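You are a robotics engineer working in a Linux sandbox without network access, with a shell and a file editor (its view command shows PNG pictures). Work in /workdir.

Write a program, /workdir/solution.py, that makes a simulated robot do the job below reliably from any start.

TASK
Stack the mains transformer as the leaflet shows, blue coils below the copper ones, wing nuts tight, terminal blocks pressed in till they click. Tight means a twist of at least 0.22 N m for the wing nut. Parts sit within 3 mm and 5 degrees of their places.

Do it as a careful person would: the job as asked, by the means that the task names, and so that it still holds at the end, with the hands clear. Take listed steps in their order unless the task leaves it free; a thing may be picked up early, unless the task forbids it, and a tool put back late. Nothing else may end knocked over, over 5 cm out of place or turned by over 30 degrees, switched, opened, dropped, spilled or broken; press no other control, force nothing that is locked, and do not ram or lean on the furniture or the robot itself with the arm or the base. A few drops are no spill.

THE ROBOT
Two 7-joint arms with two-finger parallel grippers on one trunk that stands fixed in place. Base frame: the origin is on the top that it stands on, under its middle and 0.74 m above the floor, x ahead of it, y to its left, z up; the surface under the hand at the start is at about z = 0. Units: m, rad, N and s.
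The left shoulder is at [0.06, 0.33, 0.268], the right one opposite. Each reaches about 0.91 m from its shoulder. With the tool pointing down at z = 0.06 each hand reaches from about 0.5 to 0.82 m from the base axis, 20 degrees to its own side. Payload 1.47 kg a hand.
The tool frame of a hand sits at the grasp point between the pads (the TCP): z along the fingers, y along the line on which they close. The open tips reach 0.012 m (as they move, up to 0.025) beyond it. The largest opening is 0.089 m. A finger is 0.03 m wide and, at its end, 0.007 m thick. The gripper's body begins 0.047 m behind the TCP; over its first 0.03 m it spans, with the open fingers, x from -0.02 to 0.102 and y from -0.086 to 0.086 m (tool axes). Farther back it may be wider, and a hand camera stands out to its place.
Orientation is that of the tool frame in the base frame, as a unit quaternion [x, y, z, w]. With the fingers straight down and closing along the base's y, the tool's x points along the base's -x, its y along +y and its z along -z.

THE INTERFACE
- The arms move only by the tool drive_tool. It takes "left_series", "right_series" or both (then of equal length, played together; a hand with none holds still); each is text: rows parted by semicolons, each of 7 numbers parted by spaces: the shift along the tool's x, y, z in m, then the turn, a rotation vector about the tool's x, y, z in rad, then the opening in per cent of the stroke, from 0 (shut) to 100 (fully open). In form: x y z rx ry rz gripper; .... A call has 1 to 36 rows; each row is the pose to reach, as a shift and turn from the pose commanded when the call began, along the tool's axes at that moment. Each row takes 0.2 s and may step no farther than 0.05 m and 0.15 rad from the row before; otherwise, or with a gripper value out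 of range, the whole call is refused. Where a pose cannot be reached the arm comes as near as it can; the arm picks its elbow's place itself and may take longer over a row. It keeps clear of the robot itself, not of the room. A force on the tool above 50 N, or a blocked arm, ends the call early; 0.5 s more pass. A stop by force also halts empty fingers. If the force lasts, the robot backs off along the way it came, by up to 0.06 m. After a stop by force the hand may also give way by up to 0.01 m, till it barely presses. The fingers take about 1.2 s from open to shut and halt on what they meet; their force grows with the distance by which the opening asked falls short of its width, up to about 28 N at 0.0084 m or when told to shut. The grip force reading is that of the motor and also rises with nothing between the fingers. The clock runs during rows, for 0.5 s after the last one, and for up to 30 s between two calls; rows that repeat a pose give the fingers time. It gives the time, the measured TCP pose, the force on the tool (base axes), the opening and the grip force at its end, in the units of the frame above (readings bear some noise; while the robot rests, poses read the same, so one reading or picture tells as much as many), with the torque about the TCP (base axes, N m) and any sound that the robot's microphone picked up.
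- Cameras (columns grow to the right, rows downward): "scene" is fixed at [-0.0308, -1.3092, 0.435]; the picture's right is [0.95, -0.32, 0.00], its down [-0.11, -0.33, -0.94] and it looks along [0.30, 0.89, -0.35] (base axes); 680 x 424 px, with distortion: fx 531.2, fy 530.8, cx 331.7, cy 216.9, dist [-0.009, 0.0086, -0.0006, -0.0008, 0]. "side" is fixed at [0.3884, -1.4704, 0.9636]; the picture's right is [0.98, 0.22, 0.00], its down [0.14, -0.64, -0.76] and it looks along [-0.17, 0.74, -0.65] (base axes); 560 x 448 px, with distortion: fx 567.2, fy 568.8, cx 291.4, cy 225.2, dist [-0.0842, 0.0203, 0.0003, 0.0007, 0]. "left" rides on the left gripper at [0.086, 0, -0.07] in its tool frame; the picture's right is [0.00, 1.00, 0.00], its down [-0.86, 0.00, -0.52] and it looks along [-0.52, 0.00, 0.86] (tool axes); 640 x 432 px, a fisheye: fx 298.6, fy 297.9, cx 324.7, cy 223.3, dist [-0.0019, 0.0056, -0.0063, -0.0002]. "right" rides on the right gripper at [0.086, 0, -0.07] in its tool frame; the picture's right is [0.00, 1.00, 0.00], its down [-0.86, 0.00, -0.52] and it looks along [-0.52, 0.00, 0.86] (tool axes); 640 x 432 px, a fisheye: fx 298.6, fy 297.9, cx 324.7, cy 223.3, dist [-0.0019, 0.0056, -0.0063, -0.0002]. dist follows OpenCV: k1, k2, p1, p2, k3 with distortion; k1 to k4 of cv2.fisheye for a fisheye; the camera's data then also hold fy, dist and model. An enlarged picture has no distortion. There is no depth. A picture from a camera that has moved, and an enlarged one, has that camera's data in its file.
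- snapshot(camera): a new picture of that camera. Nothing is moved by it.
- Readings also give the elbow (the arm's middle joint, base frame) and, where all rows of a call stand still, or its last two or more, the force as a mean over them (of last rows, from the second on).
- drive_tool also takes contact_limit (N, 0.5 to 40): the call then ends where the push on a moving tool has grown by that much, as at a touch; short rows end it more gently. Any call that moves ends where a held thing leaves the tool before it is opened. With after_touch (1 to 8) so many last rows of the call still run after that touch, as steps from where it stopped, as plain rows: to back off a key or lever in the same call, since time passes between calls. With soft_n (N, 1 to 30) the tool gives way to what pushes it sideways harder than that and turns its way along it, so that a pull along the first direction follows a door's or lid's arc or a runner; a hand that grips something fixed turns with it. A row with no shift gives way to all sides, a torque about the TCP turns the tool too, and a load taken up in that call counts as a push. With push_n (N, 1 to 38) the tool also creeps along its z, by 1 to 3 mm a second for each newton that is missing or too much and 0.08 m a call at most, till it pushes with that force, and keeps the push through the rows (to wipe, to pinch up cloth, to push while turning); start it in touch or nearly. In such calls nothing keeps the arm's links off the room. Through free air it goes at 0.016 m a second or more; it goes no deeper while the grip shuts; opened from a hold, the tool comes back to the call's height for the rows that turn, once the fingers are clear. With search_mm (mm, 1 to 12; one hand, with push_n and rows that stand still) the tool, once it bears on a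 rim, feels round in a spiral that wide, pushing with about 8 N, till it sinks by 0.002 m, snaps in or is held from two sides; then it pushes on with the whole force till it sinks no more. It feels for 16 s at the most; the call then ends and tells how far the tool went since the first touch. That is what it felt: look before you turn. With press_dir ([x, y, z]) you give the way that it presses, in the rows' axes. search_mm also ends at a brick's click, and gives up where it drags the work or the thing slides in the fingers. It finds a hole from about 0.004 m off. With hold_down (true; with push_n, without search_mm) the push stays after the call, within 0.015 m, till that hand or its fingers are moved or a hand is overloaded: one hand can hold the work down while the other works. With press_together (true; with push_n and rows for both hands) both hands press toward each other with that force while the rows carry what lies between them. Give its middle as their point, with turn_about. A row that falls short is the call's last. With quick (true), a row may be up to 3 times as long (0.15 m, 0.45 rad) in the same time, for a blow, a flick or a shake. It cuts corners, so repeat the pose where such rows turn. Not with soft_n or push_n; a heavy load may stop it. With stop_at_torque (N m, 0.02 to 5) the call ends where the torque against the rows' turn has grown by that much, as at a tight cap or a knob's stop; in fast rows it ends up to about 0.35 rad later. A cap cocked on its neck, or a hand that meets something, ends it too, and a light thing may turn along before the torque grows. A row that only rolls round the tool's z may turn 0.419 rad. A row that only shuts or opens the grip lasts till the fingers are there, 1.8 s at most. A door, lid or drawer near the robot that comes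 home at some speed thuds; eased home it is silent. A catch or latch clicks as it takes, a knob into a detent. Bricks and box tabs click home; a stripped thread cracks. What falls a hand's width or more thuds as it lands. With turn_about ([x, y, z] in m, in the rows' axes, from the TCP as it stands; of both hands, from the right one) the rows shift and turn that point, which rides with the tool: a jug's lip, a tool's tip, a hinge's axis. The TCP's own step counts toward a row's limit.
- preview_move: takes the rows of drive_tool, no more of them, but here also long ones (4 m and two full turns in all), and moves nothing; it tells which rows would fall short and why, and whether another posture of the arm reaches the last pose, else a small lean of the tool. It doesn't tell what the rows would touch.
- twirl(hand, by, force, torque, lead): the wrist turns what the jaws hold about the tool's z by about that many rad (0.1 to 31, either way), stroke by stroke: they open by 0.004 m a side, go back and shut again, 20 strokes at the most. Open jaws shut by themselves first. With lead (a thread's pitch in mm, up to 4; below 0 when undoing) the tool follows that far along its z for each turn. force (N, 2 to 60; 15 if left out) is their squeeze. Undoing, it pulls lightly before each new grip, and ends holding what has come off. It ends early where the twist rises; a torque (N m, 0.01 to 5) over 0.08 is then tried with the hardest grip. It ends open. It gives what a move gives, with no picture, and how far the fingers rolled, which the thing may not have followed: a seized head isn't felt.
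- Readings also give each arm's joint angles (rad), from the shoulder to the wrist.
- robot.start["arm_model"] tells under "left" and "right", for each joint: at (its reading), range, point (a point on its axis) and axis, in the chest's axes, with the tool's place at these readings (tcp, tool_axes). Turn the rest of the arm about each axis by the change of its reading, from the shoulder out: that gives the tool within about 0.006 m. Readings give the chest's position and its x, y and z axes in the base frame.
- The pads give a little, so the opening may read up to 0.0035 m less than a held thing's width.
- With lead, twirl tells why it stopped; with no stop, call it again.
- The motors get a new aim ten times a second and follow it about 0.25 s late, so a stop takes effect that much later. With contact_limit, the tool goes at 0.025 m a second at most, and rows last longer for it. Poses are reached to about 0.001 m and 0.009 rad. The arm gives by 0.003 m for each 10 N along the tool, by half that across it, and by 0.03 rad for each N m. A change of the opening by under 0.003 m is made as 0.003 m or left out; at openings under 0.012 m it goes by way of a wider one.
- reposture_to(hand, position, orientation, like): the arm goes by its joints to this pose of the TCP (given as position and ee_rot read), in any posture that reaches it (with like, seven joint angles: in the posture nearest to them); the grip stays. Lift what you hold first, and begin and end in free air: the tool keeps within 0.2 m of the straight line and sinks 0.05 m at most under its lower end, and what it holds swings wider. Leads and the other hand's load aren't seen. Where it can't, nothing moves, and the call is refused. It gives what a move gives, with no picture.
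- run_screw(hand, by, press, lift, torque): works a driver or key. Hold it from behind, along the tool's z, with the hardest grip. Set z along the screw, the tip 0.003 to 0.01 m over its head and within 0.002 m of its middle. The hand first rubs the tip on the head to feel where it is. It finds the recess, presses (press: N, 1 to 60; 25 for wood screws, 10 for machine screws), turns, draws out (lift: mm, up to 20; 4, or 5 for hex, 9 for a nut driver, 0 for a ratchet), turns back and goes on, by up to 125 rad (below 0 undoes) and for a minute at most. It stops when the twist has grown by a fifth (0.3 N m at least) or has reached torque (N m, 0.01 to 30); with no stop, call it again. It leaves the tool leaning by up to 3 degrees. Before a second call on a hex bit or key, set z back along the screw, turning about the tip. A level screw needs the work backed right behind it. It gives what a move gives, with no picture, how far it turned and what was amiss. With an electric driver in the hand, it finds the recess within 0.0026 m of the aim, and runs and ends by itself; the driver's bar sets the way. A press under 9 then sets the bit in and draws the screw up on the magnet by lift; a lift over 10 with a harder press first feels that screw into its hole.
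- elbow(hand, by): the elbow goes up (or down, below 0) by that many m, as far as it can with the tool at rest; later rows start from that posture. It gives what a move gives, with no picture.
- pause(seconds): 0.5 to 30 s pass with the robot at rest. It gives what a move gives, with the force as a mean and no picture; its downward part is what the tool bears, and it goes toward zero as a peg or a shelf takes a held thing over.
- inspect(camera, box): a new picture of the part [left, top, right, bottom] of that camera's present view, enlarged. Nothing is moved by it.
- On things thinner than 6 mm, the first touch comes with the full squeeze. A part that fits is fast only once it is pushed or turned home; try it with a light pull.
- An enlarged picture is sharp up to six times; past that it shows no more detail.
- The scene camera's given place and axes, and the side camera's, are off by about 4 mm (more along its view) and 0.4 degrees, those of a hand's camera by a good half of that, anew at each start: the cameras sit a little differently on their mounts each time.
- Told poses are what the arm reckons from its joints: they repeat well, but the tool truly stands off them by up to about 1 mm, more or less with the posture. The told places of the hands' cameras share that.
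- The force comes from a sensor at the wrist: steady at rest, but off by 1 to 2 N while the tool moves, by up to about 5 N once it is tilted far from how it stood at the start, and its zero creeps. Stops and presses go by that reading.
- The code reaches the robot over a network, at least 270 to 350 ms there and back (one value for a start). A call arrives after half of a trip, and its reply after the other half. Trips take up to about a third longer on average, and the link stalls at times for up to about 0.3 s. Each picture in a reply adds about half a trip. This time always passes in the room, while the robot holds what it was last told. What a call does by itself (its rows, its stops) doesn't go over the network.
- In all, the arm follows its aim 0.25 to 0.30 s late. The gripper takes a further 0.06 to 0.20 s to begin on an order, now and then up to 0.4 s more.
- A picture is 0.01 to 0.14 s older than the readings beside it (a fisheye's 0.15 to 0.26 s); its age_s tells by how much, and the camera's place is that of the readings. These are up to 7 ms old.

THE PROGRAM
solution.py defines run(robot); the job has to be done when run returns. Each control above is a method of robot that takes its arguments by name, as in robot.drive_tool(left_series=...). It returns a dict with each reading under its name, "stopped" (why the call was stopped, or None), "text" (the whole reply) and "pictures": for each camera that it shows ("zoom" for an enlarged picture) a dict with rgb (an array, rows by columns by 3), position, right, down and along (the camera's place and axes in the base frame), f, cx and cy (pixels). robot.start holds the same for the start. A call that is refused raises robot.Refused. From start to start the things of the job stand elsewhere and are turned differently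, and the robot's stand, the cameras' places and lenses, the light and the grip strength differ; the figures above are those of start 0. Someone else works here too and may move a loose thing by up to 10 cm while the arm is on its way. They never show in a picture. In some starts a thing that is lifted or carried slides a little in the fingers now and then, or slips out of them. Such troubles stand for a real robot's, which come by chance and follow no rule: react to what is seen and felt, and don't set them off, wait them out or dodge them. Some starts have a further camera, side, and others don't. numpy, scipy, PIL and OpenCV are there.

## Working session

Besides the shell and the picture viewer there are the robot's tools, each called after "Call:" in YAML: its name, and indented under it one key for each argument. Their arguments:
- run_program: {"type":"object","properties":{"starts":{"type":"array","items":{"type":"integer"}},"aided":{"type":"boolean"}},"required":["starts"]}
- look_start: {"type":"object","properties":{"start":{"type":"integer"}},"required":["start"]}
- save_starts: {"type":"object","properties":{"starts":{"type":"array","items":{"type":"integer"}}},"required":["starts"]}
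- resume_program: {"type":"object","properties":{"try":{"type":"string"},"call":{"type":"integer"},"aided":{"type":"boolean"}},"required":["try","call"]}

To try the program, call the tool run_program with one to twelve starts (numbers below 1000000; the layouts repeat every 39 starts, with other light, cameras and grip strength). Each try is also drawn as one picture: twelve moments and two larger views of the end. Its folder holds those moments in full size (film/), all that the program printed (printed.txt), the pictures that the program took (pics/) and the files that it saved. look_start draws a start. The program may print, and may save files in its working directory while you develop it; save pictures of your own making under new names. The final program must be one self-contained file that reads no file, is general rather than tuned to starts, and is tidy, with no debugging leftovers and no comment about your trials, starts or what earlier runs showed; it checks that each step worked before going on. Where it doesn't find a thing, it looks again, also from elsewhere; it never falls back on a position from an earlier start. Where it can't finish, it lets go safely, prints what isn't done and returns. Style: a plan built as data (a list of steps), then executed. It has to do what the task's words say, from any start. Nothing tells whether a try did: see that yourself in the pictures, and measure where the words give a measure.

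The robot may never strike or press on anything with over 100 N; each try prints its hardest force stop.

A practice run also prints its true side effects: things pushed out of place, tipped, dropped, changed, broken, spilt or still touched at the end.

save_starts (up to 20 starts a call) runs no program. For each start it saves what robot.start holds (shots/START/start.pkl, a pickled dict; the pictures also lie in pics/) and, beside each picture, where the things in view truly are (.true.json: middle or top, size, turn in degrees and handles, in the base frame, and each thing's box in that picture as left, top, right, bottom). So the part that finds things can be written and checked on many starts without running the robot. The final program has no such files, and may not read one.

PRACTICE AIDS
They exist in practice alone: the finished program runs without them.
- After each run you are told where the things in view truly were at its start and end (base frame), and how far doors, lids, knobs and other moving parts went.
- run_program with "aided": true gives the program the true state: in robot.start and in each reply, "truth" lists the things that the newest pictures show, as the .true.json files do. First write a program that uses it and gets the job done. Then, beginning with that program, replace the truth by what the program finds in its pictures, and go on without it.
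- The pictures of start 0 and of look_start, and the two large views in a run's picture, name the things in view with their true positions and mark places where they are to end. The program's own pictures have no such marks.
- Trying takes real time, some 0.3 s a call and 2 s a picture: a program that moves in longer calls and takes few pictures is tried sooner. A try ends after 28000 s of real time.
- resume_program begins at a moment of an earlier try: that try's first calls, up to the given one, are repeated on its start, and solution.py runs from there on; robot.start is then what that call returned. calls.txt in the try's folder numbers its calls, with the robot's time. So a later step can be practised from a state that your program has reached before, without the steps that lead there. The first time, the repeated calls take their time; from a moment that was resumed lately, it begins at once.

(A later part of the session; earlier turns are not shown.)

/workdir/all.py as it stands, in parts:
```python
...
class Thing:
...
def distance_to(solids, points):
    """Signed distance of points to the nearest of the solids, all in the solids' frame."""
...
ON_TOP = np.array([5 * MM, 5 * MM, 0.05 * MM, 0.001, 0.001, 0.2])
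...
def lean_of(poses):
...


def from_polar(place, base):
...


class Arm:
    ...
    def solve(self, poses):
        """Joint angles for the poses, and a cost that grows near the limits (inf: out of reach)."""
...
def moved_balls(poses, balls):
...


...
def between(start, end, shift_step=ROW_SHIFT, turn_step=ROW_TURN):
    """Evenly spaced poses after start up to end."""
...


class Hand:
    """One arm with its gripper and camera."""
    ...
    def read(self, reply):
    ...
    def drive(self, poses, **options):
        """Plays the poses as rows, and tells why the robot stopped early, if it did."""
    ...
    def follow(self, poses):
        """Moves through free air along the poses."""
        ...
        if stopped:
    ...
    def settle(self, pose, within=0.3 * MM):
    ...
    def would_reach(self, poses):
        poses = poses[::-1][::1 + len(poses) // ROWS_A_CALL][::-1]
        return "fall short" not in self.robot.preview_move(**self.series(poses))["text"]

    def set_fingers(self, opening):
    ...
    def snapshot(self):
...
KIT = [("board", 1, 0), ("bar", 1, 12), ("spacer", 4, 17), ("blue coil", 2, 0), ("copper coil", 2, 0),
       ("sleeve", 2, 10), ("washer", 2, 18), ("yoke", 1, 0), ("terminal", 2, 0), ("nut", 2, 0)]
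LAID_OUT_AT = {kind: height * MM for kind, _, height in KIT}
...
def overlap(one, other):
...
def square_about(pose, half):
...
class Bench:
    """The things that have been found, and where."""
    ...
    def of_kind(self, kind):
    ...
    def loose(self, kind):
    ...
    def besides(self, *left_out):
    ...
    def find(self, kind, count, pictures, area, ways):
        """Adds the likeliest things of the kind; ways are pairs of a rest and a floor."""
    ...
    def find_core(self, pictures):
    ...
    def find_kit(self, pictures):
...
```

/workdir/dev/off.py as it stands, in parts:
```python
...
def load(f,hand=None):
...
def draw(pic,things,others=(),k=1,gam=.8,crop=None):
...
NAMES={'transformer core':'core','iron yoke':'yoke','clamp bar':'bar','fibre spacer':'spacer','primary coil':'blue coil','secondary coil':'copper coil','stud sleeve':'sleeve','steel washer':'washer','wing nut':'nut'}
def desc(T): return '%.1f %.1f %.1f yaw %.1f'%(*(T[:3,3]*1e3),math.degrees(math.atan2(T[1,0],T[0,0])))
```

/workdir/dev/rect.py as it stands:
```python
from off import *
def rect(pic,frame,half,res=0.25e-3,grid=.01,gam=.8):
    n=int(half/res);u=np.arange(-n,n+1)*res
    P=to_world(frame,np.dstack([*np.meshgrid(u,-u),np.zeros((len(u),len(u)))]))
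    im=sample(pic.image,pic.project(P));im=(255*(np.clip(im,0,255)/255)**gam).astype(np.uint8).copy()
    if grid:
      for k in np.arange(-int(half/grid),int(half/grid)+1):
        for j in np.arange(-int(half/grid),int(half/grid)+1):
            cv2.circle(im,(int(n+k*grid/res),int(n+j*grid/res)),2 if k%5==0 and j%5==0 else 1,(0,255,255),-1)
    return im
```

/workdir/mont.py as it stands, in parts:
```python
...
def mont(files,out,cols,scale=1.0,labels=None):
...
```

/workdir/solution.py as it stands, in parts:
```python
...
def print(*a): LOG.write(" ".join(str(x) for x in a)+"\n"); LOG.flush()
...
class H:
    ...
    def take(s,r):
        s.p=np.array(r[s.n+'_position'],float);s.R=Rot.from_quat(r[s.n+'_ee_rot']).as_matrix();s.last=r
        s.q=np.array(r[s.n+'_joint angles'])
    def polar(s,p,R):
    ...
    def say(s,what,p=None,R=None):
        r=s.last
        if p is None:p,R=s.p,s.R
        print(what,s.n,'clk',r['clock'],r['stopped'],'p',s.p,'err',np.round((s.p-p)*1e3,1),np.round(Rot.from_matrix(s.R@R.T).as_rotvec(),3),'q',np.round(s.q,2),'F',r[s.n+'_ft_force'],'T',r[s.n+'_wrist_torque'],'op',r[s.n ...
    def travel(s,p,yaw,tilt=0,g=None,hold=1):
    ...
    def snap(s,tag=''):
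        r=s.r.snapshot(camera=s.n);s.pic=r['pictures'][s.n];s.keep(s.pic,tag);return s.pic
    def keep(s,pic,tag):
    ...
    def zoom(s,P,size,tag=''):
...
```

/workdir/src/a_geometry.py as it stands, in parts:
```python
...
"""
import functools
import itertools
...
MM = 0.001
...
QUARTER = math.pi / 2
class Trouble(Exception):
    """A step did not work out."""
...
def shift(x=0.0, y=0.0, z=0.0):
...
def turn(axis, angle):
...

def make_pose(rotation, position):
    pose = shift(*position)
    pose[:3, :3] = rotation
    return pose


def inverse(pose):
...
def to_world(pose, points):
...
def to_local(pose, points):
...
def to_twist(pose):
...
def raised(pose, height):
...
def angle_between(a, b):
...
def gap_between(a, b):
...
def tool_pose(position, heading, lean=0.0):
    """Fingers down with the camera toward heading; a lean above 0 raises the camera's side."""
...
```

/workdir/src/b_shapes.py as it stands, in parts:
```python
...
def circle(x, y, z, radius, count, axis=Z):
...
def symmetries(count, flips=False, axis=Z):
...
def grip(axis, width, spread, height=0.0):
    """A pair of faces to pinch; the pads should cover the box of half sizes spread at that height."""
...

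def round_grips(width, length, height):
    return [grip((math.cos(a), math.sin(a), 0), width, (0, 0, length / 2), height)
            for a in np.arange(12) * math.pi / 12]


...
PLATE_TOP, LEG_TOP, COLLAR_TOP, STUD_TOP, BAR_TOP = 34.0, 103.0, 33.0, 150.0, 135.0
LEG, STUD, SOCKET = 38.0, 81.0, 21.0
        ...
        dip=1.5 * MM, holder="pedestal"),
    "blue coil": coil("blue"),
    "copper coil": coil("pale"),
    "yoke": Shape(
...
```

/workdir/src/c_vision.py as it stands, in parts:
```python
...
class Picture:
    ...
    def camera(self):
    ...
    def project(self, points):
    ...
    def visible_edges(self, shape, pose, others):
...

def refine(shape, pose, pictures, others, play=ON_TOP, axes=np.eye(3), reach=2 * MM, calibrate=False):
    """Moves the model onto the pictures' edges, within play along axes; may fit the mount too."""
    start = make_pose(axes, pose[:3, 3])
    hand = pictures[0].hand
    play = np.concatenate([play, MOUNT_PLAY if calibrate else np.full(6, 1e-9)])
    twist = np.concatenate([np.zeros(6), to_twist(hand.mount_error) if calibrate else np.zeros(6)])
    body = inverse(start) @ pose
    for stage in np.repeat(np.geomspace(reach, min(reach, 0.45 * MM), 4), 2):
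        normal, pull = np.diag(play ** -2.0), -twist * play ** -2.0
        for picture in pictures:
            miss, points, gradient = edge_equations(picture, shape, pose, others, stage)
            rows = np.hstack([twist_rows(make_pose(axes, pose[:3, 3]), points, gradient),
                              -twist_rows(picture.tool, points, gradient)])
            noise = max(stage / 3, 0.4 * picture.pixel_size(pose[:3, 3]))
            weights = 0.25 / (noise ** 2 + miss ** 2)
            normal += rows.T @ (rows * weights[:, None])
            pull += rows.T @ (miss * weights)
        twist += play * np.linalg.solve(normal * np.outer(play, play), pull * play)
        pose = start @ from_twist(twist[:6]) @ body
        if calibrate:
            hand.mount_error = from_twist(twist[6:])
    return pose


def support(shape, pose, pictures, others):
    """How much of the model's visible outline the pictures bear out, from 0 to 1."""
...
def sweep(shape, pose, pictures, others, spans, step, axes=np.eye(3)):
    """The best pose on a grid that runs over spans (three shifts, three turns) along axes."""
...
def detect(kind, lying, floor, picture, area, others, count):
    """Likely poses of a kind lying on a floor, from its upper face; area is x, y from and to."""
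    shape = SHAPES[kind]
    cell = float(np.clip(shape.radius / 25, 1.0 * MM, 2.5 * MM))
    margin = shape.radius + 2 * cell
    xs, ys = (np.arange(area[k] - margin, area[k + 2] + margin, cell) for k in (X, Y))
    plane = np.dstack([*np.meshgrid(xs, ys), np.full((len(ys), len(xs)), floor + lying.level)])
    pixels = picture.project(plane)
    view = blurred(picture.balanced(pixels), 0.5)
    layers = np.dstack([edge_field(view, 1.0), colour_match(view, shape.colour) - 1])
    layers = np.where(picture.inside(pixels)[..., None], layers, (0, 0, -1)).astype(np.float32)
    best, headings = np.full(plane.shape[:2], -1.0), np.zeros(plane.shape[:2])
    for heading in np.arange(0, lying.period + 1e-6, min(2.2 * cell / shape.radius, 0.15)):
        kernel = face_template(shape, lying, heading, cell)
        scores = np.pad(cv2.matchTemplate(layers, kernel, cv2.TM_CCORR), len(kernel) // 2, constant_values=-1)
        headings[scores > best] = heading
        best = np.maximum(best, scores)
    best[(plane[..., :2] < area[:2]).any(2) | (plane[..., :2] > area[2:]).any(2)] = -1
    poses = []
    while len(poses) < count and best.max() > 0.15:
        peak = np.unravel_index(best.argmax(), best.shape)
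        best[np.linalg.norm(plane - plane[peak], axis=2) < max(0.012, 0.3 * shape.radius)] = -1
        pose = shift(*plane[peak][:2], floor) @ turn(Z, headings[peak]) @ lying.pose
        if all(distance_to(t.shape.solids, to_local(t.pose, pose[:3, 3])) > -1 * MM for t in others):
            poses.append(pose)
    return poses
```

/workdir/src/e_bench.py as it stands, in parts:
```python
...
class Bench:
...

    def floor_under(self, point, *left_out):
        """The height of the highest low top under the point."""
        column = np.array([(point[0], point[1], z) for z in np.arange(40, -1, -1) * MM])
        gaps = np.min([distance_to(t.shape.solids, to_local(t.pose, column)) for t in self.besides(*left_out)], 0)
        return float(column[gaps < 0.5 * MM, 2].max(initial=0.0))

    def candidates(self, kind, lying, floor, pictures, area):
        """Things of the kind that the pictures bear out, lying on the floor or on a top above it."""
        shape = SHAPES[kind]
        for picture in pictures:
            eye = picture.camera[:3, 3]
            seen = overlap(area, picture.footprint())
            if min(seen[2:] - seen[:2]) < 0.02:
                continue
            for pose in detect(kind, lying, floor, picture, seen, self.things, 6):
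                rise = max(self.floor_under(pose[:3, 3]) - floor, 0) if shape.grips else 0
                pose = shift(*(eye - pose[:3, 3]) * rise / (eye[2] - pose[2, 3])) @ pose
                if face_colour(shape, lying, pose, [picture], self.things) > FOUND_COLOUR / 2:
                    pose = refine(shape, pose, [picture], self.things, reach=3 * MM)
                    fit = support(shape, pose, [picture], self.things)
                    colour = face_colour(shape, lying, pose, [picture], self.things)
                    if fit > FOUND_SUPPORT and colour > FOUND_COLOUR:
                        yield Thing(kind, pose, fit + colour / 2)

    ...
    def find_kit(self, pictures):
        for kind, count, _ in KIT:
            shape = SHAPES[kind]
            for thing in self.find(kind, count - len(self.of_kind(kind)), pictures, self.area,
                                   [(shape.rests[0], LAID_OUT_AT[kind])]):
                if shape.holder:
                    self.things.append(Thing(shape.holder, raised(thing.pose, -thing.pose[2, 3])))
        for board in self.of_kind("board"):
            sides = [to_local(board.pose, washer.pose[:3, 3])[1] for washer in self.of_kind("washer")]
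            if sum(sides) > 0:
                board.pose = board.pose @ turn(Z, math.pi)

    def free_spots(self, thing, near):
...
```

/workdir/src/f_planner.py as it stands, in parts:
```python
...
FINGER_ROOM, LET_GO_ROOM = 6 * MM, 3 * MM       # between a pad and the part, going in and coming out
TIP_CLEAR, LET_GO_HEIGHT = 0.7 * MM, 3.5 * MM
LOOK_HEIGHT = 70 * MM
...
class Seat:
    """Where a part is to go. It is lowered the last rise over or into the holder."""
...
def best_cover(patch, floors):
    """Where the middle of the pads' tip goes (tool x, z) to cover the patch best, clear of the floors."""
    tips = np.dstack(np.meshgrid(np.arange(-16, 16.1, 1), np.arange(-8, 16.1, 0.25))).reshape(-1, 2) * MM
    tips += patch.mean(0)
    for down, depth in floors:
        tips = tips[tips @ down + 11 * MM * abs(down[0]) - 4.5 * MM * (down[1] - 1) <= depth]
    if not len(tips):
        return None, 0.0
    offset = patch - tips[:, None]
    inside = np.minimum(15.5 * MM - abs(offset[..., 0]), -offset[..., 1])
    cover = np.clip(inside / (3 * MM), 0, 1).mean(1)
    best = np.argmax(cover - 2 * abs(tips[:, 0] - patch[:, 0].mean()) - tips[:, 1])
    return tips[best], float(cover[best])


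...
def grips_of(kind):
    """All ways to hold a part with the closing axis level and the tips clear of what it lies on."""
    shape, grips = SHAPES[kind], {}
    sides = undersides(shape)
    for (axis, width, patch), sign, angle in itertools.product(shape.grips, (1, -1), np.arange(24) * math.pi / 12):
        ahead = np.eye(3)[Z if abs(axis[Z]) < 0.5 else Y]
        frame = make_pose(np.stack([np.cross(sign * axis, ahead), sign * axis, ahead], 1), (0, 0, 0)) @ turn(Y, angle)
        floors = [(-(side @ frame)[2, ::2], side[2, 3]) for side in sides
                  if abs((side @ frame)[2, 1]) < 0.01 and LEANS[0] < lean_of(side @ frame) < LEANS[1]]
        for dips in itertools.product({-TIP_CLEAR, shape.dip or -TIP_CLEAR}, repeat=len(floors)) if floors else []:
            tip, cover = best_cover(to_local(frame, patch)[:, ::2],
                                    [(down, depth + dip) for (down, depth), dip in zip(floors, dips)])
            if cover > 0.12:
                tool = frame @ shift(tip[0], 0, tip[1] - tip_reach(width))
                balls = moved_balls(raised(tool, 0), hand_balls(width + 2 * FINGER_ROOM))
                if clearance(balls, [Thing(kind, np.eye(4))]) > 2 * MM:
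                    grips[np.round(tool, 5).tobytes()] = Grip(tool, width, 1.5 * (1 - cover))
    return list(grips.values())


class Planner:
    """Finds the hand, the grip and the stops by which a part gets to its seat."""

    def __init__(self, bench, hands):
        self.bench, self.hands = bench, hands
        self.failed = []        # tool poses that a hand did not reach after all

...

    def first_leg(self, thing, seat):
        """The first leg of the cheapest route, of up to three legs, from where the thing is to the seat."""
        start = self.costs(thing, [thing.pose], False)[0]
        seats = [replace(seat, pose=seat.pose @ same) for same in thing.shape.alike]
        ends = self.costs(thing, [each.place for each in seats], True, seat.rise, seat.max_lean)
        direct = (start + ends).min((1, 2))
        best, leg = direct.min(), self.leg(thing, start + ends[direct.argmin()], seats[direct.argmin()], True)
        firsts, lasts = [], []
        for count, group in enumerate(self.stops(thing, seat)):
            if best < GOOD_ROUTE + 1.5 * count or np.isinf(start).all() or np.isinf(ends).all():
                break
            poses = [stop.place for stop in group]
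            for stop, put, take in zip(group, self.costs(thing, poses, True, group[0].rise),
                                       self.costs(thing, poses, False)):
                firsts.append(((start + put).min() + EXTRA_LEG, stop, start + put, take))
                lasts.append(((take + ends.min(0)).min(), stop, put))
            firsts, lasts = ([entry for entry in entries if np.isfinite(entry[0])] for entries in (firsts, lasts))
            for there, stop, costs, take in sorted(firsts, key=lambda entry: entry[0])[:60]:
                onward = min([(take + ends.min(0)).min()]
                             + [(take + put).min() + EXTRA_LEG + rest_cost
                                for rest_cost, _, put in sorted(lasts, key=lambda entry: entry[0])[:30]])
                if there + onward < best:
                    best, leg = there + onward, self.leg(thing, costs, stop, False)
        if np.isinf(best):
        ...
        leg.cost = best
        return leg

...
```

```bash
cd /workdir && python3 - <<'EOF'
s=open('src/b_shapes.py').read()
s=s.replace('''def round_grips(width, length, height):
    return [grip((math.cos(a), math.sin(a), 0), width, (0, 0, length / 2), height)
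            for a in np.arange(12) * math.pi / 12]
''','''def round_grips(width, length, height):
    axis, width, patch = grip((1, 0, 0), width, (0, width / 4, length / 2), height)
    return [(to_world(same, axis), width, to_world(same, patch)) for same in symmetries(24)[:12]]
''')
open('src/b_shapes.py','w').write(s)
s=open('src/f_planner.py').read()
s=s.replace("<= depth]","<= depth + 1e-6]")
s=s.replace('''    offset = patch - tips[:, None]
    inside = np.minimum(15.5 * MM - abs(offset[..., 0]), -offset[..., 1])
''','''    offset = patch - tips[:, None]
    corner = np.stack([abs(offset[..., 0]) - 11 * MM, offset[..., 1] + 4.5 * MM], -1)
    inside = 4.5 * MM - np.linalg.norm(np.maximum(corner, 0), axis=-1)
''')
s=s.replace("moved_balls(raised(tool, 0), hand","moved_balls(tool, hand")
open('src/f_planner.py','w').write(s)
EOF
python3 dev/t6.py | grep -A1 -E "washer|sleeve"
cat > src/g_worker.py <<'EOF'
# ---------------------------------------------------------------- working with the hands

SEEN_SUPPORT = 0.5
IN_FINGERS = np.array([2 * MM, 0.4 * MM, 1.5 * MM, 0.012, 0.08, 0.012])
STANDING = np.array([1.5 * MM, 1.5 * MM, 0.7 * MM, 0.003, 0.003, 0.02])
# Hand, place of the TCP and heading for pictures of the bench; the second round looks from elsewhere.
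SURVEYS = [[("left", 0.33, 0.17, 0), ("left", 0.36, 0.4, 0), ("right", 0.33, -0.8, 0), ("right", 0.33, -0.55, 0),
            ("right", 0.36, -0.3, 0), ("right", 0.33, -0.05, 0)],
           [("right", x, y, heading) for x, heading in ((0.22, -QUARTER), (0.45, QUARTER))
            for y in (-0.75, -0.52, -0.15, 0.02)]
           + [("left", x, y, heading) for x, heading in ((0.22, -QUARTER), (0.45, QUARTER)) for y in (0.15, 0.5)]]


class Replan(Trouble):
    """The part is not where the plan had it; nothing has gone wrong yet."""


class Worker:
    def __init__(self, robot):
        self.robot, self.bench = robot, Bench()
        self.hands = {name: Hand(robot, name) for name in ("right", "left")}
        self.planner = Planner(self.bench, list(self.hands.values()))
        self.parked = set()

    # ---- getting about

    def travel(self, hand, pose):
        for other in self.hands.values():
            if other is not hand:
                self.park(other)
        self.swing(hand, pose)

    def swing(self, hand, pose):
        self.parked.discard(hand)
        path = self.planner.path(hand, pose)
        if path is None:
            self.straighten(hand)
            path = self.planner.path(hand, pose)
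        if path is None:
            self.planner.failed.append((hand, pose))
            raise Trouble(f"the {hand.name} arm finds no way there")
        hand.follow(path)

    def straighten(self, hand):
        """Rises, and puts the arm back in its plain posture."""
        place = polar(hand.pose, hand.arm.base)
        high = from_polar((np.clip(place[0], 0.3, 0.42), place[1], 0.4, np.clip(place[3], -2.5, 2.5), 0), hand.arm.base)
        hand.follow(self.planner.path(hand, high) or [raised(hand.pose, max(0.3 - hand.pose[2, 3], 0))])
        plain = from_polar((*polar(high, hand.arm.base)[:3], 0, 0), hand.arm.base)
        with contextlib.suppress(self.robot.Refused):
            hand.read(self.robot.reposture_to(
                hand=hand.name, position=plain[:3, 3].tolist(), like=hand.arm.solve(plain[None])[0][0].tolist(),
                orientation=Rotation.from_matrix(plain[:3, :3]).as_quat().tolist()))

    def park(self, hand):
        if hand not in self.parked:
            self.swing(hand, from_polar((0.34, math.copysign(1.2, hand.arm.base[1]), 0.36, 0, 0), hand.arm.base))
            self.parked.add(hand)

    # ---- looking

    def survey(self, stations):
        pictures = []
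        for name, x, y, heading in stations:
            if self.bench.area[1] - 0.15 < y < self.bench.area[3] + 0.15:
                with contextlib.suppress(Trouble):
                    self.travel(self.hands[name], tool_pose((x, y, 0.38), heading, 0.26))
                    pictures.append(self.hands[name].snapshot())
        return pictures

    def find_everything(self):
        bench, pictures = self.bench, []
        for stations in SURVEYS:
            pictures += self.survey(stations)
            if bench.of_kind("core") or bench.find_core(pictures):
                bench.find_kit(pictures)
                if all(len(bench.of_kind(kind)) == count for kind, count, _ in KIT):
                    break
        if not bench.of_kind("core"):
            raise Trouble("the core is not to be seen")

    def calibrate(self, hand):
        """Fits the camera's mount to views of one thing from several sides."""
        if hand.calibrated:
            return
        hand.calibrated = True
        things = [thing for thing in self.bench.things if thing.kind in ("core", "bar", "spacer", "blue coil",
                                                                         "copper coil", "yoke")]
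        thing = min(things, key=lambda t: abs(polar(t.pose, hand.arm.base)[0] - 0.42) - 2 * t.shape.radius)
        bearing, middle = polar(thing.pose, hand.arm.base)[1], thing.pose[:3, 3]
        pictures = []
        for twist, lean, height in ((-2.0, 0, 0.2), (-0.7, 0.45, 0.2), (0.6, 0, 0.33), (1.9, -0.15, 0.2)):
            with contextlib.suppress(Trouble):
                self.travel(hand, tool_pose((*middle[:2], height), bearing - twist, lean))
                pictures.append(hand.zoom(middle + (0, 0, 0.03), 2.2 * thing.shape.radius))
        if len(pictures) > 2:
            others = self.bench.besides(thing)
            pose = sweep(thing.shape, thing.pose, pictures, others, (6 * MM, 6 * MM, 0, 0, 0, 0.04), 2 * MM)
            pose = refine(thing.shape, pose, pictures, others, reach=4 * MM, calibrate=True)
            if support(thing.shape, pose, pictures, others) > SEEN_SUPPORT:
                thing.pose = pose
            else:
                hand.mount_error, hand.calibrated = np.eye(4), False

    def measure(self, thing, pictures, play, axes=np.eye(3), spans=None):
        """Fits the thing anew, and tells whether the pictures bear it out."""
        shape, others = thing.shape, self.bench.besides(thing)
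        pose = thing.pose if spans is None else sweep(shape, thing.pose, pictures, others, spans, 1.2 * MM, axes)
        pose = refine(shape, pose, pictures, others, play, axes, reach=1.5 * MM)
        thing.score = support(shape, pose, pictures, others)
        if thing.score > SEEN_SUPPORT:
            thing.pose = pose
        return thing.score > SEEN_SUPPORT

    def look_at(self, hand, thing):
        """Measures a loose thing from close by; one that has gone is looked for."""
        picture = hand.zoom(thing.pose[:3, 3], 2 * thing.shape.radius + 0.03)
        swing = 0.12 if len(thing.shape.alike) < 24 else 0
        if not self.measure(thing, [picture], ON_TOP, spans=(7 * MM, 7 * MM, 0, 0, 0, swing)):
            self.search_near(hand, thing)
            raise Replan(f"the {thing.kind} is not where it was")

    def search_near(self, hand, thing):
        self.bench.things.remove(thing)
        with contextlib.suppress(Trouble):
            self.travel(hand, tool_pose((*hand.pose[:2, 3], 0.28), polar(hand.pose, hand.arm.base)[1]))
        ways = [(lying, floor) for lying in thing.shape.rests for floor in {0.0, LAID_OUT_AT[thing.kind]}]
        self.bench.find(thing.kind, 1, [hand.snapshot()], overlap(self.bench.area, square_about(thing.pose, 0.14)), ways)

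    def measure_load(self, hand, pictures):
        thing, axes = hand.load, hand.pose[:3, :3]
        if not (self.measure(thing, pictures, IN_FINGERS, axes, (2.4 * MM, 0, 2.4 * MM, 0, 0.06, 0))
                or self.measure(thing, pictures, IN_FINGERS, axes, (12 * MM, 0, 12 * MM, 0, 0.4, 0))):
            raise Trouble(f"the {thing.kind} is not seen in the fingers")
        hand.in_hand = inverse(hand.pose) @ thing.pose

    # ---- taking and putting

    def lower(self, hand, pose, limit, row):
        """Goes to the pose unless the hand meets something first; tells how far above it the hand ends."""
        hand.drive(between(hand.pose, pose, row), contact_limit=limit)
        return hand.pose[2, 3] - pose[2, 3]

    def take(self, thing, leg):
        hand, width = leg.hand, leg.grip.width
        self.calibrate(hand)
        hand.asked = width + 2 * FINGER_ROOM
        planned = thing.pose @ leg.grip.tool
        self.travel(hand, raised(planned, LOOK_HEIGHT))
        self.look_at(hand, thing)
        grasp = thing.pose @ leg.grip.tool
        if gap_between(grasp, planned) > 5 * MM or angle_between(grasp, planned) > 0.1:
            raise Replan(f"the {thing.kind} lies a little differently")
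        hand.follow([raised(grasp, 40 * MM)])
        hand.settle(raised(grasp, 40 * MM))
        short = self.lower(hand, raised(grasp, 4 * MM), 3, 3 * MM) + 4 * MM
        if short < 6 * MM:
            short = self.lower(hand, grasp, 2, 1 * MM)
        if short > 2.5 * MM:
            hand.follow([raised(hand.pose, LOOK_HEIGHT - short)])
            raise Trouble(f"the fingers met something beside the {thing.kind}")
        hand.settle(raised(grasp, max(short, 0)))
        hand.set_fingers(0)
        if not width - 5 * MM < hand.opening < width + 1.5 * MM:
            hand.set_fingers(width + 2 * FINGER_ROOM)
            hand.follow([raised(hand.pose, LOOK_HEIGHT)])
            raise Trouble(f"the fingers did not close on the {thing.kind}")
        hand.load, hand.in_hand = thing, inverse(hand.pose) @ thing.pose
        hand.follow([raised(hand.pose, 40 * MM)])

    def align(self, hand, seat, height):
        """Brings the load to the height above its seat, by pictures that show both."""
        for _ in range(4):
            pictures = [hand.zoom(hand.load.pose[:3, 3], 2 * hand.load.shape.radius + 0.03)]
            self.measure_load(hand, pictures)
            if seat.holder:
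                pictures.append(hand.zoom(seat.place[:3, 3] + (0, 0, seat.rise / 2), 0.17))
                if not self.measure(seat.holder, pictures, STANDING):
                    raise Trouble(f"the {seat.holder.kind} is not seen under the {hand.load.kind}")
            goal = raised(seat.place, height)
            off = np.linalg.norm(goal[:3, 3] - hand.load.pose[:3, 3]) + 0.03 * angle_between(goal, hand.load.pose)
            hand.settle(goal @ inverse(hand.in_hand), 0.2 * MM)
            if off < 1.2 * MM or not seat.holder:
                return

    def put(self, leg):
        hand, seat, thing = leg.hand, leg.seat, leg.hand.load
        self.travel(hand, raised(seat.place, seat.rise + LOOK_HEIGHT / 2) @ inverse(hand.in_hand))
        self.align(hand, seat, seat.rise + 5 * MM)
        tool = seat.place @ inverse(hand.in_hand)
        if seat.rise > 12 * MM:
            if self.lower(hand, raised(tool, seat.rise - 6 * MM), 3, 1 * MM) > 1.5 * MM:
                raise Trouble(f"the {thing.kind} does not go over")
            self.lower(hand, raised(tool, 5 * MM), 6, 4 * MM)
        short = self.lower(hand, raised(tool, -1.5 * MM), 3, 1 * MM) - 1.5 * MM
        if short > LET_GO_HEIGHT + 1 * MM:
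            raise Trouble(f"the {thing.kind} stops short of its seat")
        hand.load, thing.pose = None, seat.place
        hand.set_fingers(leg.grip.width + 2 * LET_GO_ROOM)
        hand.follow([raised(hand.pose, seat.rise + LOOK_HEIGHT / 2)])

    def bring(self, kind, seat):
        """Brings a part of the kind to the seat, with stops on the way where needed."""
        thing = None
        for _ in range(8):
            if thing not in self.bench.things:
                thing = min(self.bench.loose(kind), key=lambda t: gap_between(t.pose, seat.place))
            leg = self.planner.first_leg(thing, seat)
            try:
                self.take(thing, leg)
            except Replan:
                continue
            self.put(leg)
            if leg.last:
                self.bench.fitted.append(thing)
                return thing, leg
        raise Trouble(f"the {kind} did not get to its place")


EOF
cat > src/h_plan.py <<'EOF'
# ---------------------------------------------------------------- the leaflet's steps

@dataclass
class Step:
    kind: str
    x: float            # the part's middle along the core (mm)
    z: float            # and its height (mm)
    rise: float         # how far it is lowered over its leg or stud (mm)


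def pair(kind, x, bottom, height, over):
    return [Step(kind, side * x, bottom + height / 2, over - bottom) for side in (1, -1)]


PLAN = [
    *pair("spacer", LEG, PLATE_TOP, 6, LEG_TOP),
    *pair("blue coil", LEG, PLATE_TOP + 6, 28, LEG_TOP),
    *pair("spacer", LEG, PLATE_TOP + 34, 6, LEG_TOP),
    *pair("copper coil", LEG, PLATE_TOP + 40, 28, LEG_TOP),
    Step("yoke", 0, LEG_TOP + 12, 0),
    *pair("sleeve", STUD, COLLAR_TOP, 94, STUD_TOP),
    Step("bar", 0, BAR_TOP - 4, STUD_TOP - BAR_TOP + 8),
    *pair("washer", STUD, BAR_TOP, 3, STUD_TOP),
]


def run(robot):
    worker = Worker(robot)
    worker.find_everything()
    for step in PLAN:
        worker.bring(step.kind, Seat(shift(step.x * MM, 0, step.z * MM), worker.bench.core, step.rise * MM))
EOF
sed -i 's/^import functools/import contextlib\nimport functools/' src/a_geometry.py
cat > build.py <<'EOF'
import glob,sys
src=''.join(open(f).read() for f in sorted(glob.glob('/workdir/src/*.py')))
for extra in sys.argv[1:]: src+='\n\n'+open(f'/workdir/dev/{extra}.py').read()
compile(src,'solution.py','exec');open('/workdir/solution.py','w').write(src);print(len(src.splitlines()),'lines')
EOF
cat > dev/hooks.py <<'EOF'
# ---- dev hooks
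import time as _time, pickle as _pickle, traceback as _tb, os as _os
_LOG=open('log.txt','w'); _T0=_time.time(); _ST={'calls':0,'clock':0,'n':0,'truth':None}
np.set_printoptions(suppress=True,precision=2,linewidth=200)
_os.makedirs('v',exist_ok=True)
def log(*a):
    _LOG.write('[%d %.0f %.0fs] '%(_ST['calls'],_ST['clock'],_time.time()-_T0)+' '.join(str(x) for x in a)+'\n');_LOG.flush()
def _d(T):
    return '(%.1f %.1f %.1f y%.1f t%.1f)'%(*(T[:3,3]*1e3),math.degrees(math.atan2(T[1,0],T[0,0])),math.degrees(math.acos(min(1,np.abs(T[2,:3]).max()))))
def _tool(T):
    return '(%.1f %.1f %.1f h%.0f l%.0f)'%(*(T[:3,3]*1e3),math.degrees(math.atan2(T[0,1],-T[1,1])),math.degrees(lean_of(T)))
class _Robot:
    def __init__(s,r): s._r=r; s.start=r.start; s.Refused=r.Refused
    def __getattr__(s,n):
        f=getattr(s._r,n)
        def g(**k):
            _ST['calls']+=1
            try: r=f(**k)
            except s._r.Refused as e:
                log('REFUSED',n,e);raise
            _ST['clock']=r.get('clock',_ST['clock'])
            if 'truth' in r and r['truth']: _ST['truth']=r['truth']
            if n=='preview_move':
                if 'fall short' in r['text']: log('  preview:',r['text'][:260].replace('\n',' '))
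            elif n not in('inspect','snapshot'):
                h=k.get('hand') or ('left' if 'left_series' in k else 'right')
                T=make_pose(Rotation.from_quat(r[h+'_ee_rot']).as_matrix(),r[h+'_position'])
                opt={a:b for a,b in k.items() if 'series' not in a and a not in('like','orientation','position')}
                rows=k[h+'_series'].count(';')+1 if h+'_series' in k else ''
                ex={a:b for a,b in r.items() if a not in s.start and 'joints allow' not in a and a!='truth'}
                log('   .',n[:5],h[0],rows,opt or '',_tool(T),'op %.1f'%(r[h+'_opening']*1e3),'g%.0f'%r[h+'_gripper_force'],'F',r[h+'_ft_force'],'Tz',r[h+'_wrist_torque'][2],'q3 %.1f q7 %.1f'%(r[h+'_joint angles'][2],r[h+'_joint angles'][6]),(r['stopped'] or '')[:90],ex or '')
            return r
        return g
def _wrap(cls,name,before=None,after=None):
    f=getattr(cls,name,None)
    if f is None: return
    def g(*a,**k):
        c=before(*a,**k) if before else None
        try: r=f(*a,**k)
        except Trouble as e:
            if not hasattr(e,'seen'): e.seen=1; log('TROUBLE in',name,':',e)
            raise
        if after: after(r,c,*a,**k)
        return r
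    setattr(cls,name,g)
def _draw(pic,thing,pose,others):
    im=(255*(pic.image/255)**.8).astype(np.uint8).copy()
    e=pic.visible_edges(thing.shape,pose,others)
    for u in pic.project(to_world(pose,e[:,:3])): cv2.circle(im,(int(u[0]*16),int(u[1]*16)),20,(255,0,255),-1,cv2.LINE_AA,4)
    return im
def _keep(pic):
    ok,jpg=cv2.imencode('.jpg',pic.data['rgb'],[1,95])
    return dict({k:v for k,v in pic.data.items() if k!='rgb'},jpg=jpg,tool=pic.tool,opening=pic.opening,mount=pic.hand.mount_error)
def _measured(r,c,w,thing,pictures,*a,**k):
    _ST['n']+=1;n=_ST['n'];others=w.bench.besides(thing)
    D=thing.pose[:3,3]-c[:3,3]
    log('  measure#%d'%n,thing.kind,r,'s%.2f'%thing.score,_d(thing.pose),'moved',D*1e3,'%.1fdeg'%math.degrees(angle_between(c,thing.pose)))
    _pickle.dump(dict(kind=thing.kind,before=c,after=thing.pose,args=a,kw=k,pics=[_keep(p) for p in pictures],others=[(t.kind,t.pose) for t in others]),open('v/%03d.pkl'%n,'wb'))
_wrap(Worker,'measure',lambda w,t,*a,**k:t.pose,_measured)
_wrap(Planner,'first_leg',lambda *a:_time.time(),lambda r,c,p,t,s:log('LEG',t.kind,_d(t.pose),r.hand.name,'w%.0f'%(r.grip.width*1e3),_tool(t.pose@r.grip.tool),'->',_tool(r.seat.place@r.grip.tool),'last' if r.last else 'stop','cost %.1f'%getattr(r,'cost',0),'%.1fs'%(_time.time()-c)))
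_wrap(Worker,'calibrate',lambda w,h:h.calibrated,lambda r,c,w,h:c or log('CALIBRATED',h.name,h.calibrated,to_twist(h.mount_error)*1e3))
_wrap(Bench,'find',None,lambda r,c,b,kind,*a,**k:log('FIND',kind,['%s %.2f'%(_d(t.pose),t.score) for t in r]))
for _n in('take','put','travel','swing','align','bring','straighten','search_near'):
    _wrap(Worker,_n,lambda *a,_n=_n,**k:log(' >',_n) if _n in('put','straighten','search_near') else None)
_W={}
_wrap(Worker,'__init__',None,lambda r,c,w,*a:_W.update(w=w))
def _save_state(*a,**k):
    w=_W['w'];b=w.bench
    _pickle.dump(dict(things=[(t.kind,t.pose,t in b.fitted) for t in b.things],mount={n:(h.mount_error,h.calibrated) for n,h in w.hands.items()},parked=[h.name for h in w.parked]),open('v/state%04d.pkl'%_ST['calls'],'wb'))
_wrap(Planner,'first_leg',_save_state)
_run=run
def run(robot):
    try: _run(_Robot(robot))
    except Exception:
        log(_tb.format_exc());print(_tb.format_exc()[-300:])
    _save_state();log('END')
EOF
cat > dev/t7.py <<'EOF'
from off import *
# offline: survey from stored pictures, then plan every leg
for s in map(int,sys.argv[1:]):
    st=pickle.load(open(f'shots/{s}/start.pkl','rb'))
    class R: start=st
    w=Worker(R);b=w.bench;t=time.time()
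    pics=[p for h in('right','left') for p in load(f'runs/007_start{s}/{h}.pkl') if p.tag=='survey']
    b.find_core(pics);b.find_kit(pics);print('start',s,'%.0fs'%(time.time()-t))
    truth=pickle.load(open(f'runs/007_start{s}/truth.pkl','rb'))
    print(' '.join('%s:%.2f/%.0f'%(t.kind,t.score,1e3*min([np.linalg.norm((np.array(x['centre'])-t.pose[:3,3])[:2 if t.kind=='core' else 3]) for x in truth if NAMES[x['name']]==t.kind]+[.099])) for t in b.things if t.score))
    pickle.dump([(t.kind,t.pose) for t in b.things],open(f'dev/bench{s}.pkl','wb'))
EOF
python3 dev/t7.py 0 3 4 6 & python3 dev/t7.py 7 8 9 13; wait
```

```text
sleeve 528 2.3s
    [(15, -30, 0.3, 0.36, 11, -39.8), (15, -30, 0.3, 0.36, 12, -39.8), (15, -30, 70.0, 0.0, 20, 22.8), (15, -15, 72.4, 0.0, 10, 26.9), (15, 0, 76.0, 0.0, 0, 29.0), (15, 15, 72.4, 0.0, 10, 26.9), (15, 30, 0.3, 0.36, 11, -39.8), (15, 30, 70.0, 0.0, 19, 22.8), (15, 45, 0.4, 0.38, 19, -33.8), (15, 45, 68.9, 0.0, 28, 16.8), (15, 60, 0.4, 0.36, 25, -26.0), (15, 60, 69.0, 0.0, 34, 9.8)]
washer 384 0.6s
    [(24, -30, -1.8, 0.93, 8, -1.0), (24, -15, -1.6, 0.72, 7, -1.7), (24, 0, -1.5, 0.23, 0, -3.0), (24, 0, 0.8, 1.05, 0, -0.7), (24, 15, -1.6, 0.72, 7, -1.8), (24, 30, -1.8, 0.93, 8, -1.0), (24, 45, -1.8, 0.98, 11, -2.3), (24, 45, -1.8, 0.98, 11, -2.2), (24, 60, -1.8, 0.94, 13, -4.8), (24, 60, -1.8, 0.94, 13, -4.7)]
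start 0 65s
core:1.11/1 board:1.42/99 bar:1.38/2 spacer:1.38/1 spacer:1.37/1 spacer:1.37/1 spacer:1.34/1 blue coil:1.40/2 blue coil:1.34/5 copper coil:1.48/0 copper coil:1.37/1 sleeve:1.34/8 sleeve:1.27/9 washer:1.37/1 washer:1.31/3 yoke:1.17/99 terminal:1.05/99 terminal:1.03/99 nut:1.18/99 nut:1.14/1
start 3 60s
core:1.16/3 board:1.41/99 bar:1.37/2 spacer:1.31/1 spacer:1.31/1 spacer:1.31/5 spacer:1.30/1 blue coil:1.37/2 blue coil:1.35/2 copper coil:1.44/2 copper coil:1.41/2 sleeve:1.31/8 sleeve:1.19/9 washer:1.26/2 washer:1.17/1 yoke:1.30/4 terminal:0.94/99 terminal:0.89/99 nut:1.15/99 nut:1.07/2
start 4 67s
core:1.13/0 board:1.42/99 bar:1.41/1 spacer:1.35/2 spacer:1.34/1 spacer:1.33/2 spacer:1.32/2 blue coil:1.36/1 blue coil:1.34/3 copper coil:1.40/2 copper coil:1.38/2 sleeve:1.39/8 sleeve:1.32/9 washer:1.42/1 washer:1.41/2 yoke:1.23/2 terminal:0.98/99 terminal:0.96/99 nut:1.16/99 nut:1.01/2
start 6 67s
core:1.23/4 board:1.41/99 bar:1.41/1 spacer:1.38/3 spacer:1.36/3 spacer:1.36/3 spacer:1.35/5 blue coil:1.38/2 blue coil:1.35/2 copper coil:1.39/6 copper coil:1.32/4 sleeve:1.37/9 sleeve:1.30/9 washer:1.43/3 washer:1.38/2 yoke:1.30/3 terminal:1.12/99 terminal:1.08/99 nut:1.13/99 nut:1.13/3
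start 7 69s
core:1.10/2 board:1.41/99 bar:1.39/3 spacer:1.35/5 spacer:1.34/4 spacer:1.34/5 spacer:1.33/4 blue coil:1.37/4 blue coil:1.30/2 copper coil:1.40/3 copper coil:1.35/5 sleeve:1.41/9 sleeve:1.25/9 washer:1.42/3 washer:1.37/3 yoke:1.32/3 terminal:1.03/99 terminal:1.00/99 nut:1.13/3 nut:1.10/69
start 8 60s
core:1.19/4 board:1.41/99 bar:1.43/4 spacer:1.34/3 spacer:1.34/4 spacer:1.33/4 spacer:1.33/4 blue coil:1.38/4 blue coil:1.37/3 copper coil:1.39/3 copper coil:1.39/2 sleeve:1.39/8 sleeve:1.33/8 washer:1.33/3 washer:1.20/2 yoke:1.08/99 terminal:1.10/99 terminal:1.09/99 nut:1.09/1 nut:1.06/99
start 9 67s
core:1.09/4 board:1.41/99 bar:1.40/3 spacer:1.36/7 spacer:1.36/5 spacer:1.35/6 spacer:1.32/7 blue coil:1.32/4 blue coil:1.32/4 copper coil:1.43/3 copper coil:1.41/3 sleeve:1.37/9 sleeve:1.34/8 washer:1.43/3 washer:1.42/3 yoke:1.31/8 terminal:1.00/99 terminal:0.93/99 nut:1.14/99 nut:1.03/6
start 13 67s
core:1.14/1 board:1.37/99 bar:1.42/0 spacer:1.36/1 spacer:1.36/1 spacer:1.36/1 spacer:1.35/1 blue coil:1.39/2 blue coil:1.35/2 copper coil:1.35/1 copper coil:1.34/1 sleeve:1.40/8 sleeve:1.26/8 washer:1.43/1 washer:1.40/1 yoke:1.28/2 terminal:0.98/99 terminal:0.96/99 nut:1.08/2 nut:0.88/99
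```

```bash
cd /workdir && cat > dev/t8.py <<'EOF'
from rect import *
ims=[]
for s in (0,8):
    pics=[p for h in('right','left') for p in load(f'runs/007_start{s}/{h}.pkl') if p.tag=='survey']
    truth=pickle.load(open(f'runs/007_start{s}/truth.pkl','rb'))
    y=[t for t in truth if 'yoke' in t['name']][0];print(y)
    th=[Thing(*t) for t in pickle.load(open(f'dev/bench{s}.pkl','rb'))]
    f=[t for t in th if t.kind=='yoke'][0];print(desc(f.pose))
    for c in (y['centre'],f.pose[:3,3]):
        p=min(pics,key=lambda p:np.linalg.norm(p.camera[:2,3]-c[:2]))
        ims.append(draw(p,th,th))
mont(ims,'pics/m1.png',2,1)
EOF
python3 dev/t8.py
```

```text
{'name': 'iron yoke', 'centre': [0.138, -0.065, 0.012], 'size': [0.1, 0.024, 0.024], 'yaw': -20.0, 'tilt': 0, 'foot_top_z': [0.0, 0.024]}
179.4 -361.1 32.0 yaw 70.7
{'name': 'iron yoke', 'centre': [0.095, 0.174, 0.012], 'size': [0.1, 0.024, 0.024], 'yaw': -112.0, 'tilt': 0, 'foot_top_z': [0.0, 0.024]}
265.3 146.2 32.0 yaw 58.1
```

View /workdir/pics/m1.png

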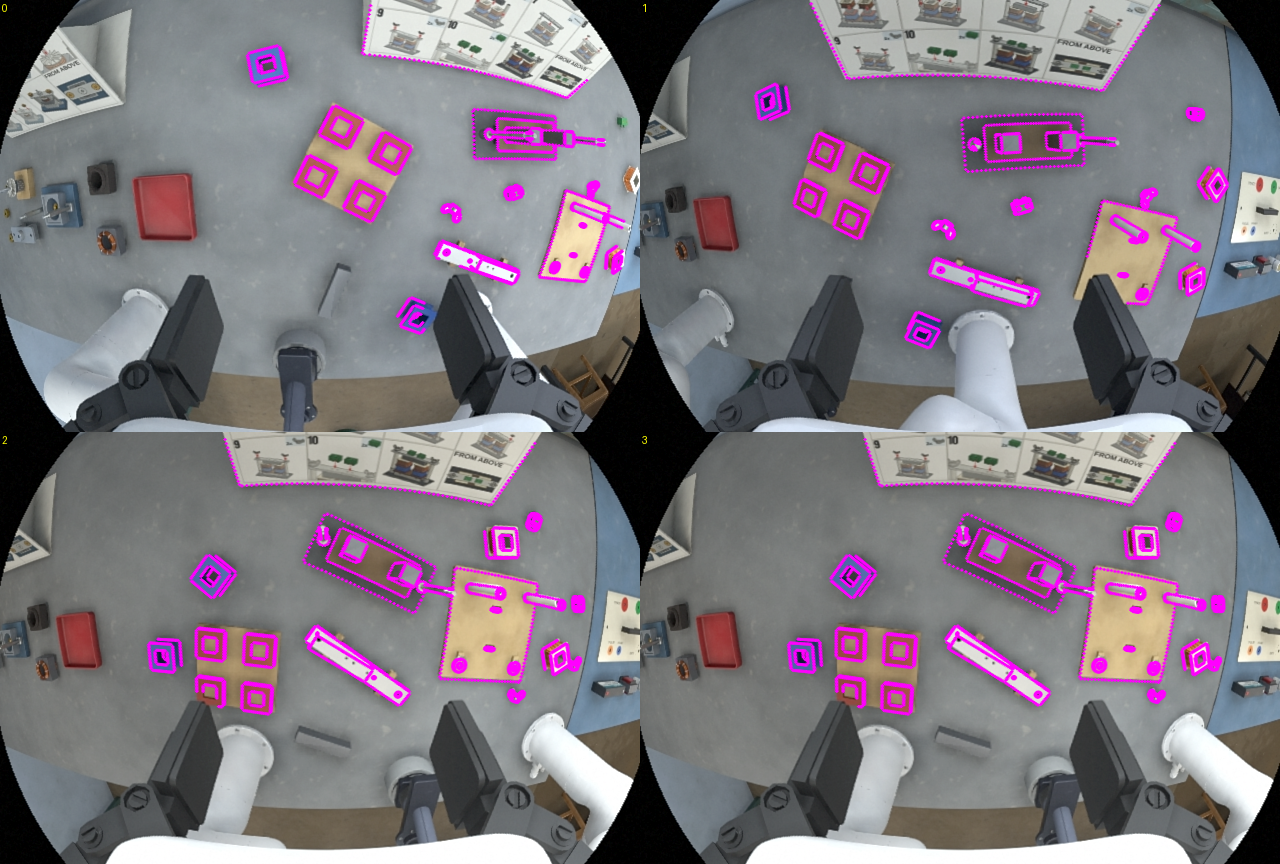

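```bash
cd /workdir && python3 - <<'EOF'
s=open('src/e_bench.py').read()
s=s.replace('''    def floor_under(self, point, *left_out):
        """The height of the highest low top under the point."""
        column = np.array([(point[0], point[1], z) for z in np.arange(40, -1, -1) * MM])
        gaps = np.min([distance_to(t.shape.solids, to_local(t.pose, column)) for t in self.besides(*left_out)], 0)
        return float(column[gaps < 0.5 * MM, 2].max(initial=0.0))
''','''    def floor_under(self, point):
        """The height of the highest low top of a holder under the point."""
        column = np.array([(point[0], point[1], z) for z in np.arange(40, -1, -1) * MM])
        gaps = np.min([distance_to(thing.shape.solids, to_local(thing.pose, column))
                       for thing in self.things if not thing.shape.grips], 0)
        return float(column[gaps < 0.5 * MM, 2].max(initial=0.0))
''')
s=s.replace("rise = max(self.floor_under(pose[:3, 3]) - floor, 0) if shape.grips else 0","rise = self.floor_under(pose[:3, 3]) if shape.grips and not floor else 0")
s=s.replace('''        for board in self.of_kind("board"):
            sides = [to_local(board.pose, washer.pose[:3, 3])[1] for washer in self.of_kind("washer")]
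            if sum(sides) > 0:
                board.pose = board.pose @ turn(Z, math.pi)
''','''            for board in self.of_kind("board"):
                if sum(to_local(board.pose, washer.pose[:3, 3])[1] for washer in self.of_kind("washer")) > 0:
                    board.pose = board.pose @ turn(Z, math.pi)
''')
s=s.replace("self.things, 6)","self.things, 9)")
open('src/e_bench.py','w').write(s)
s=open('src/c_vision.py').read()
s=s.replace("shape.radius / 25, 1.0 * MM, 2.5 * MM","shape.radius / 25, 1.4 * MM, 3 * MM").replace("2.2 * cell / shape.radius, 0.15)","2.2 * cell / shape.radius, 0.2)").replace("> 0.78","> 0.74")
open('src/c_vision.py','w').write(s)
EOF
export OMP_NUM_THREADS=1 OPENBLAS_NUM_THREADS=1; python3 dev/t7.py 0 3 4 6 & python3 dev/t7.py 7 8 9 13; wait
```

```text
start 0 58s
core:1.10/1 board:1.42/99 bar:1.38/2 spacer:1.38/1 spacer:1.37/1 spacer:1.37/1 spacer:1.34/1 blue coil:1.40/2 blue coil:1.34/1 copper coil:1.48/0 copper coil:1.37/1 sleeve:1.35/1 sleeve:1.29/1 washer:1.37/1 washer:1.31/3 yoke:1.18/99 terminal:1.05/99 terminal:1.03/99 nut:1.18/99 nut:1.14/1
start 3 58s
core:1.16/3 board:1.41/99 bar:1.37/2 spacer:1.31/1 spacer:1.31/1 spacer:1.31/5 spacer:1.30/1 blue coil:1.37/2 blue coil:1.35/2 copper coil:1.44/2 copper coil:1.41/2 sleeve:1.32/2 sleeve:1.21/2 washer:1.26/2 washer:1.18/2 yoke:1.30/4 terminal:0.94/99 terminal:0.90/99 nut:1.15/99 nut:1.07/2
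start 4 57s
core:1.13/0 board:1.42/99 bar:1.41/1 spacer:1.35/2 spacer:1.34/1 spacer:1.33/2 spacer:1.33/2 blue coil:1.36/1 blue coil:1.34/3 copper coil:1.40/2 copper coil:1.38/2 sleeve:1.39/1 sleeve:1.35/2 washer:1.42/1 washer:1.41/1 yoke:1.23/2 terminal:1.01/99 terminal:1.00/99 nut:1.16/99 nut:1.01/2
start 6 60s
core:1.23/4 board:1.41/99 bar:1.41/1 spacer:1.38/3 spacer:1.36/3 spacer:1.36/3 spacer:1.35/5 blue coil:1.38/2 blue coil:1.35/2 copper coil:1.41/3 copper coil:1.39/6 sleeve:1.36/3 sleeve:1.31/3 washer:1.42/3 washer:1.38/2 yoke:1.30/3 terminal:1.08/99 terminal:0.98/99 nut:1.13/99 nut:1.13/3
start 7 59s
core:1.10/2 board:1.41/99 bar:1.39/2 spacer:1.35/5 spacer:1.34/4 spacer:1.34/5 spacer:1.33/4 blue coil:1.37/4 blue coil:1.30/2 copper coil:1.40/3 copper coil:1.37/4 sleeve:1.40/3 sleeve:1.29/2 washer:1.42/3 washer:1.37/3 yoke:1.33/3 terminal:1.03/99 terminal:1.00/99 nut:1.13/3 nut:1.10/69
start 8 57s
core:1.19/4 board:1.41/99 bar:1.43/4 spacer:1.34/3 spacer:1.34/4 spacer:1.33/4 spacer:1.33/4 blue coil:1.38/4 blue coil:1.37/3 copper coil:1.40/3 copper coil:1.39/2 sleeve:1.38/2 sleeve:1.32/1 washer:1.33/3 washer:1.20/2 yoke:1.05/99 terminal:1.10/99 terminal:1.09/99 nut:1.09/1 nut:1.06/99
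start 9 59s
core:1.09/4 board:1.41/99 bar:1.40/3 spacer:1.36/7 spacer:1.36/5 spacer:1.35/6 spacer:1.32/7 blue coil:1.32/4 blue coil:1.32/4 copper coil:1.43/3 copper coil:1.41/3 sleeve:1.37/4 sleeve:1.34/3 washer:1.43/3 washer:1.42/3 yoke:1.31/8 terminal:1.08/99 terminal:0.93/99 nut:1.14/99 nut:1.01/3
start 13 59s
core:1.14/1 board:1.37/99 bar:1.42/0 spacer:1.36/1 spacer:1.36/1 spacer:1.36/1 spacer:1.35/1 blue coil:1.39/2 blue coil:1.35/2 copper coil:1.40/1 copper coil:1.39/1 sleeve:1.38/1 sleeve:1.29/0 washer:1.43/1 washer:1.40/1 yoke:1.28/2 terminal:1.01/99 terminal:0.96/99 nut:1.07/2 nut:0.89/99
```

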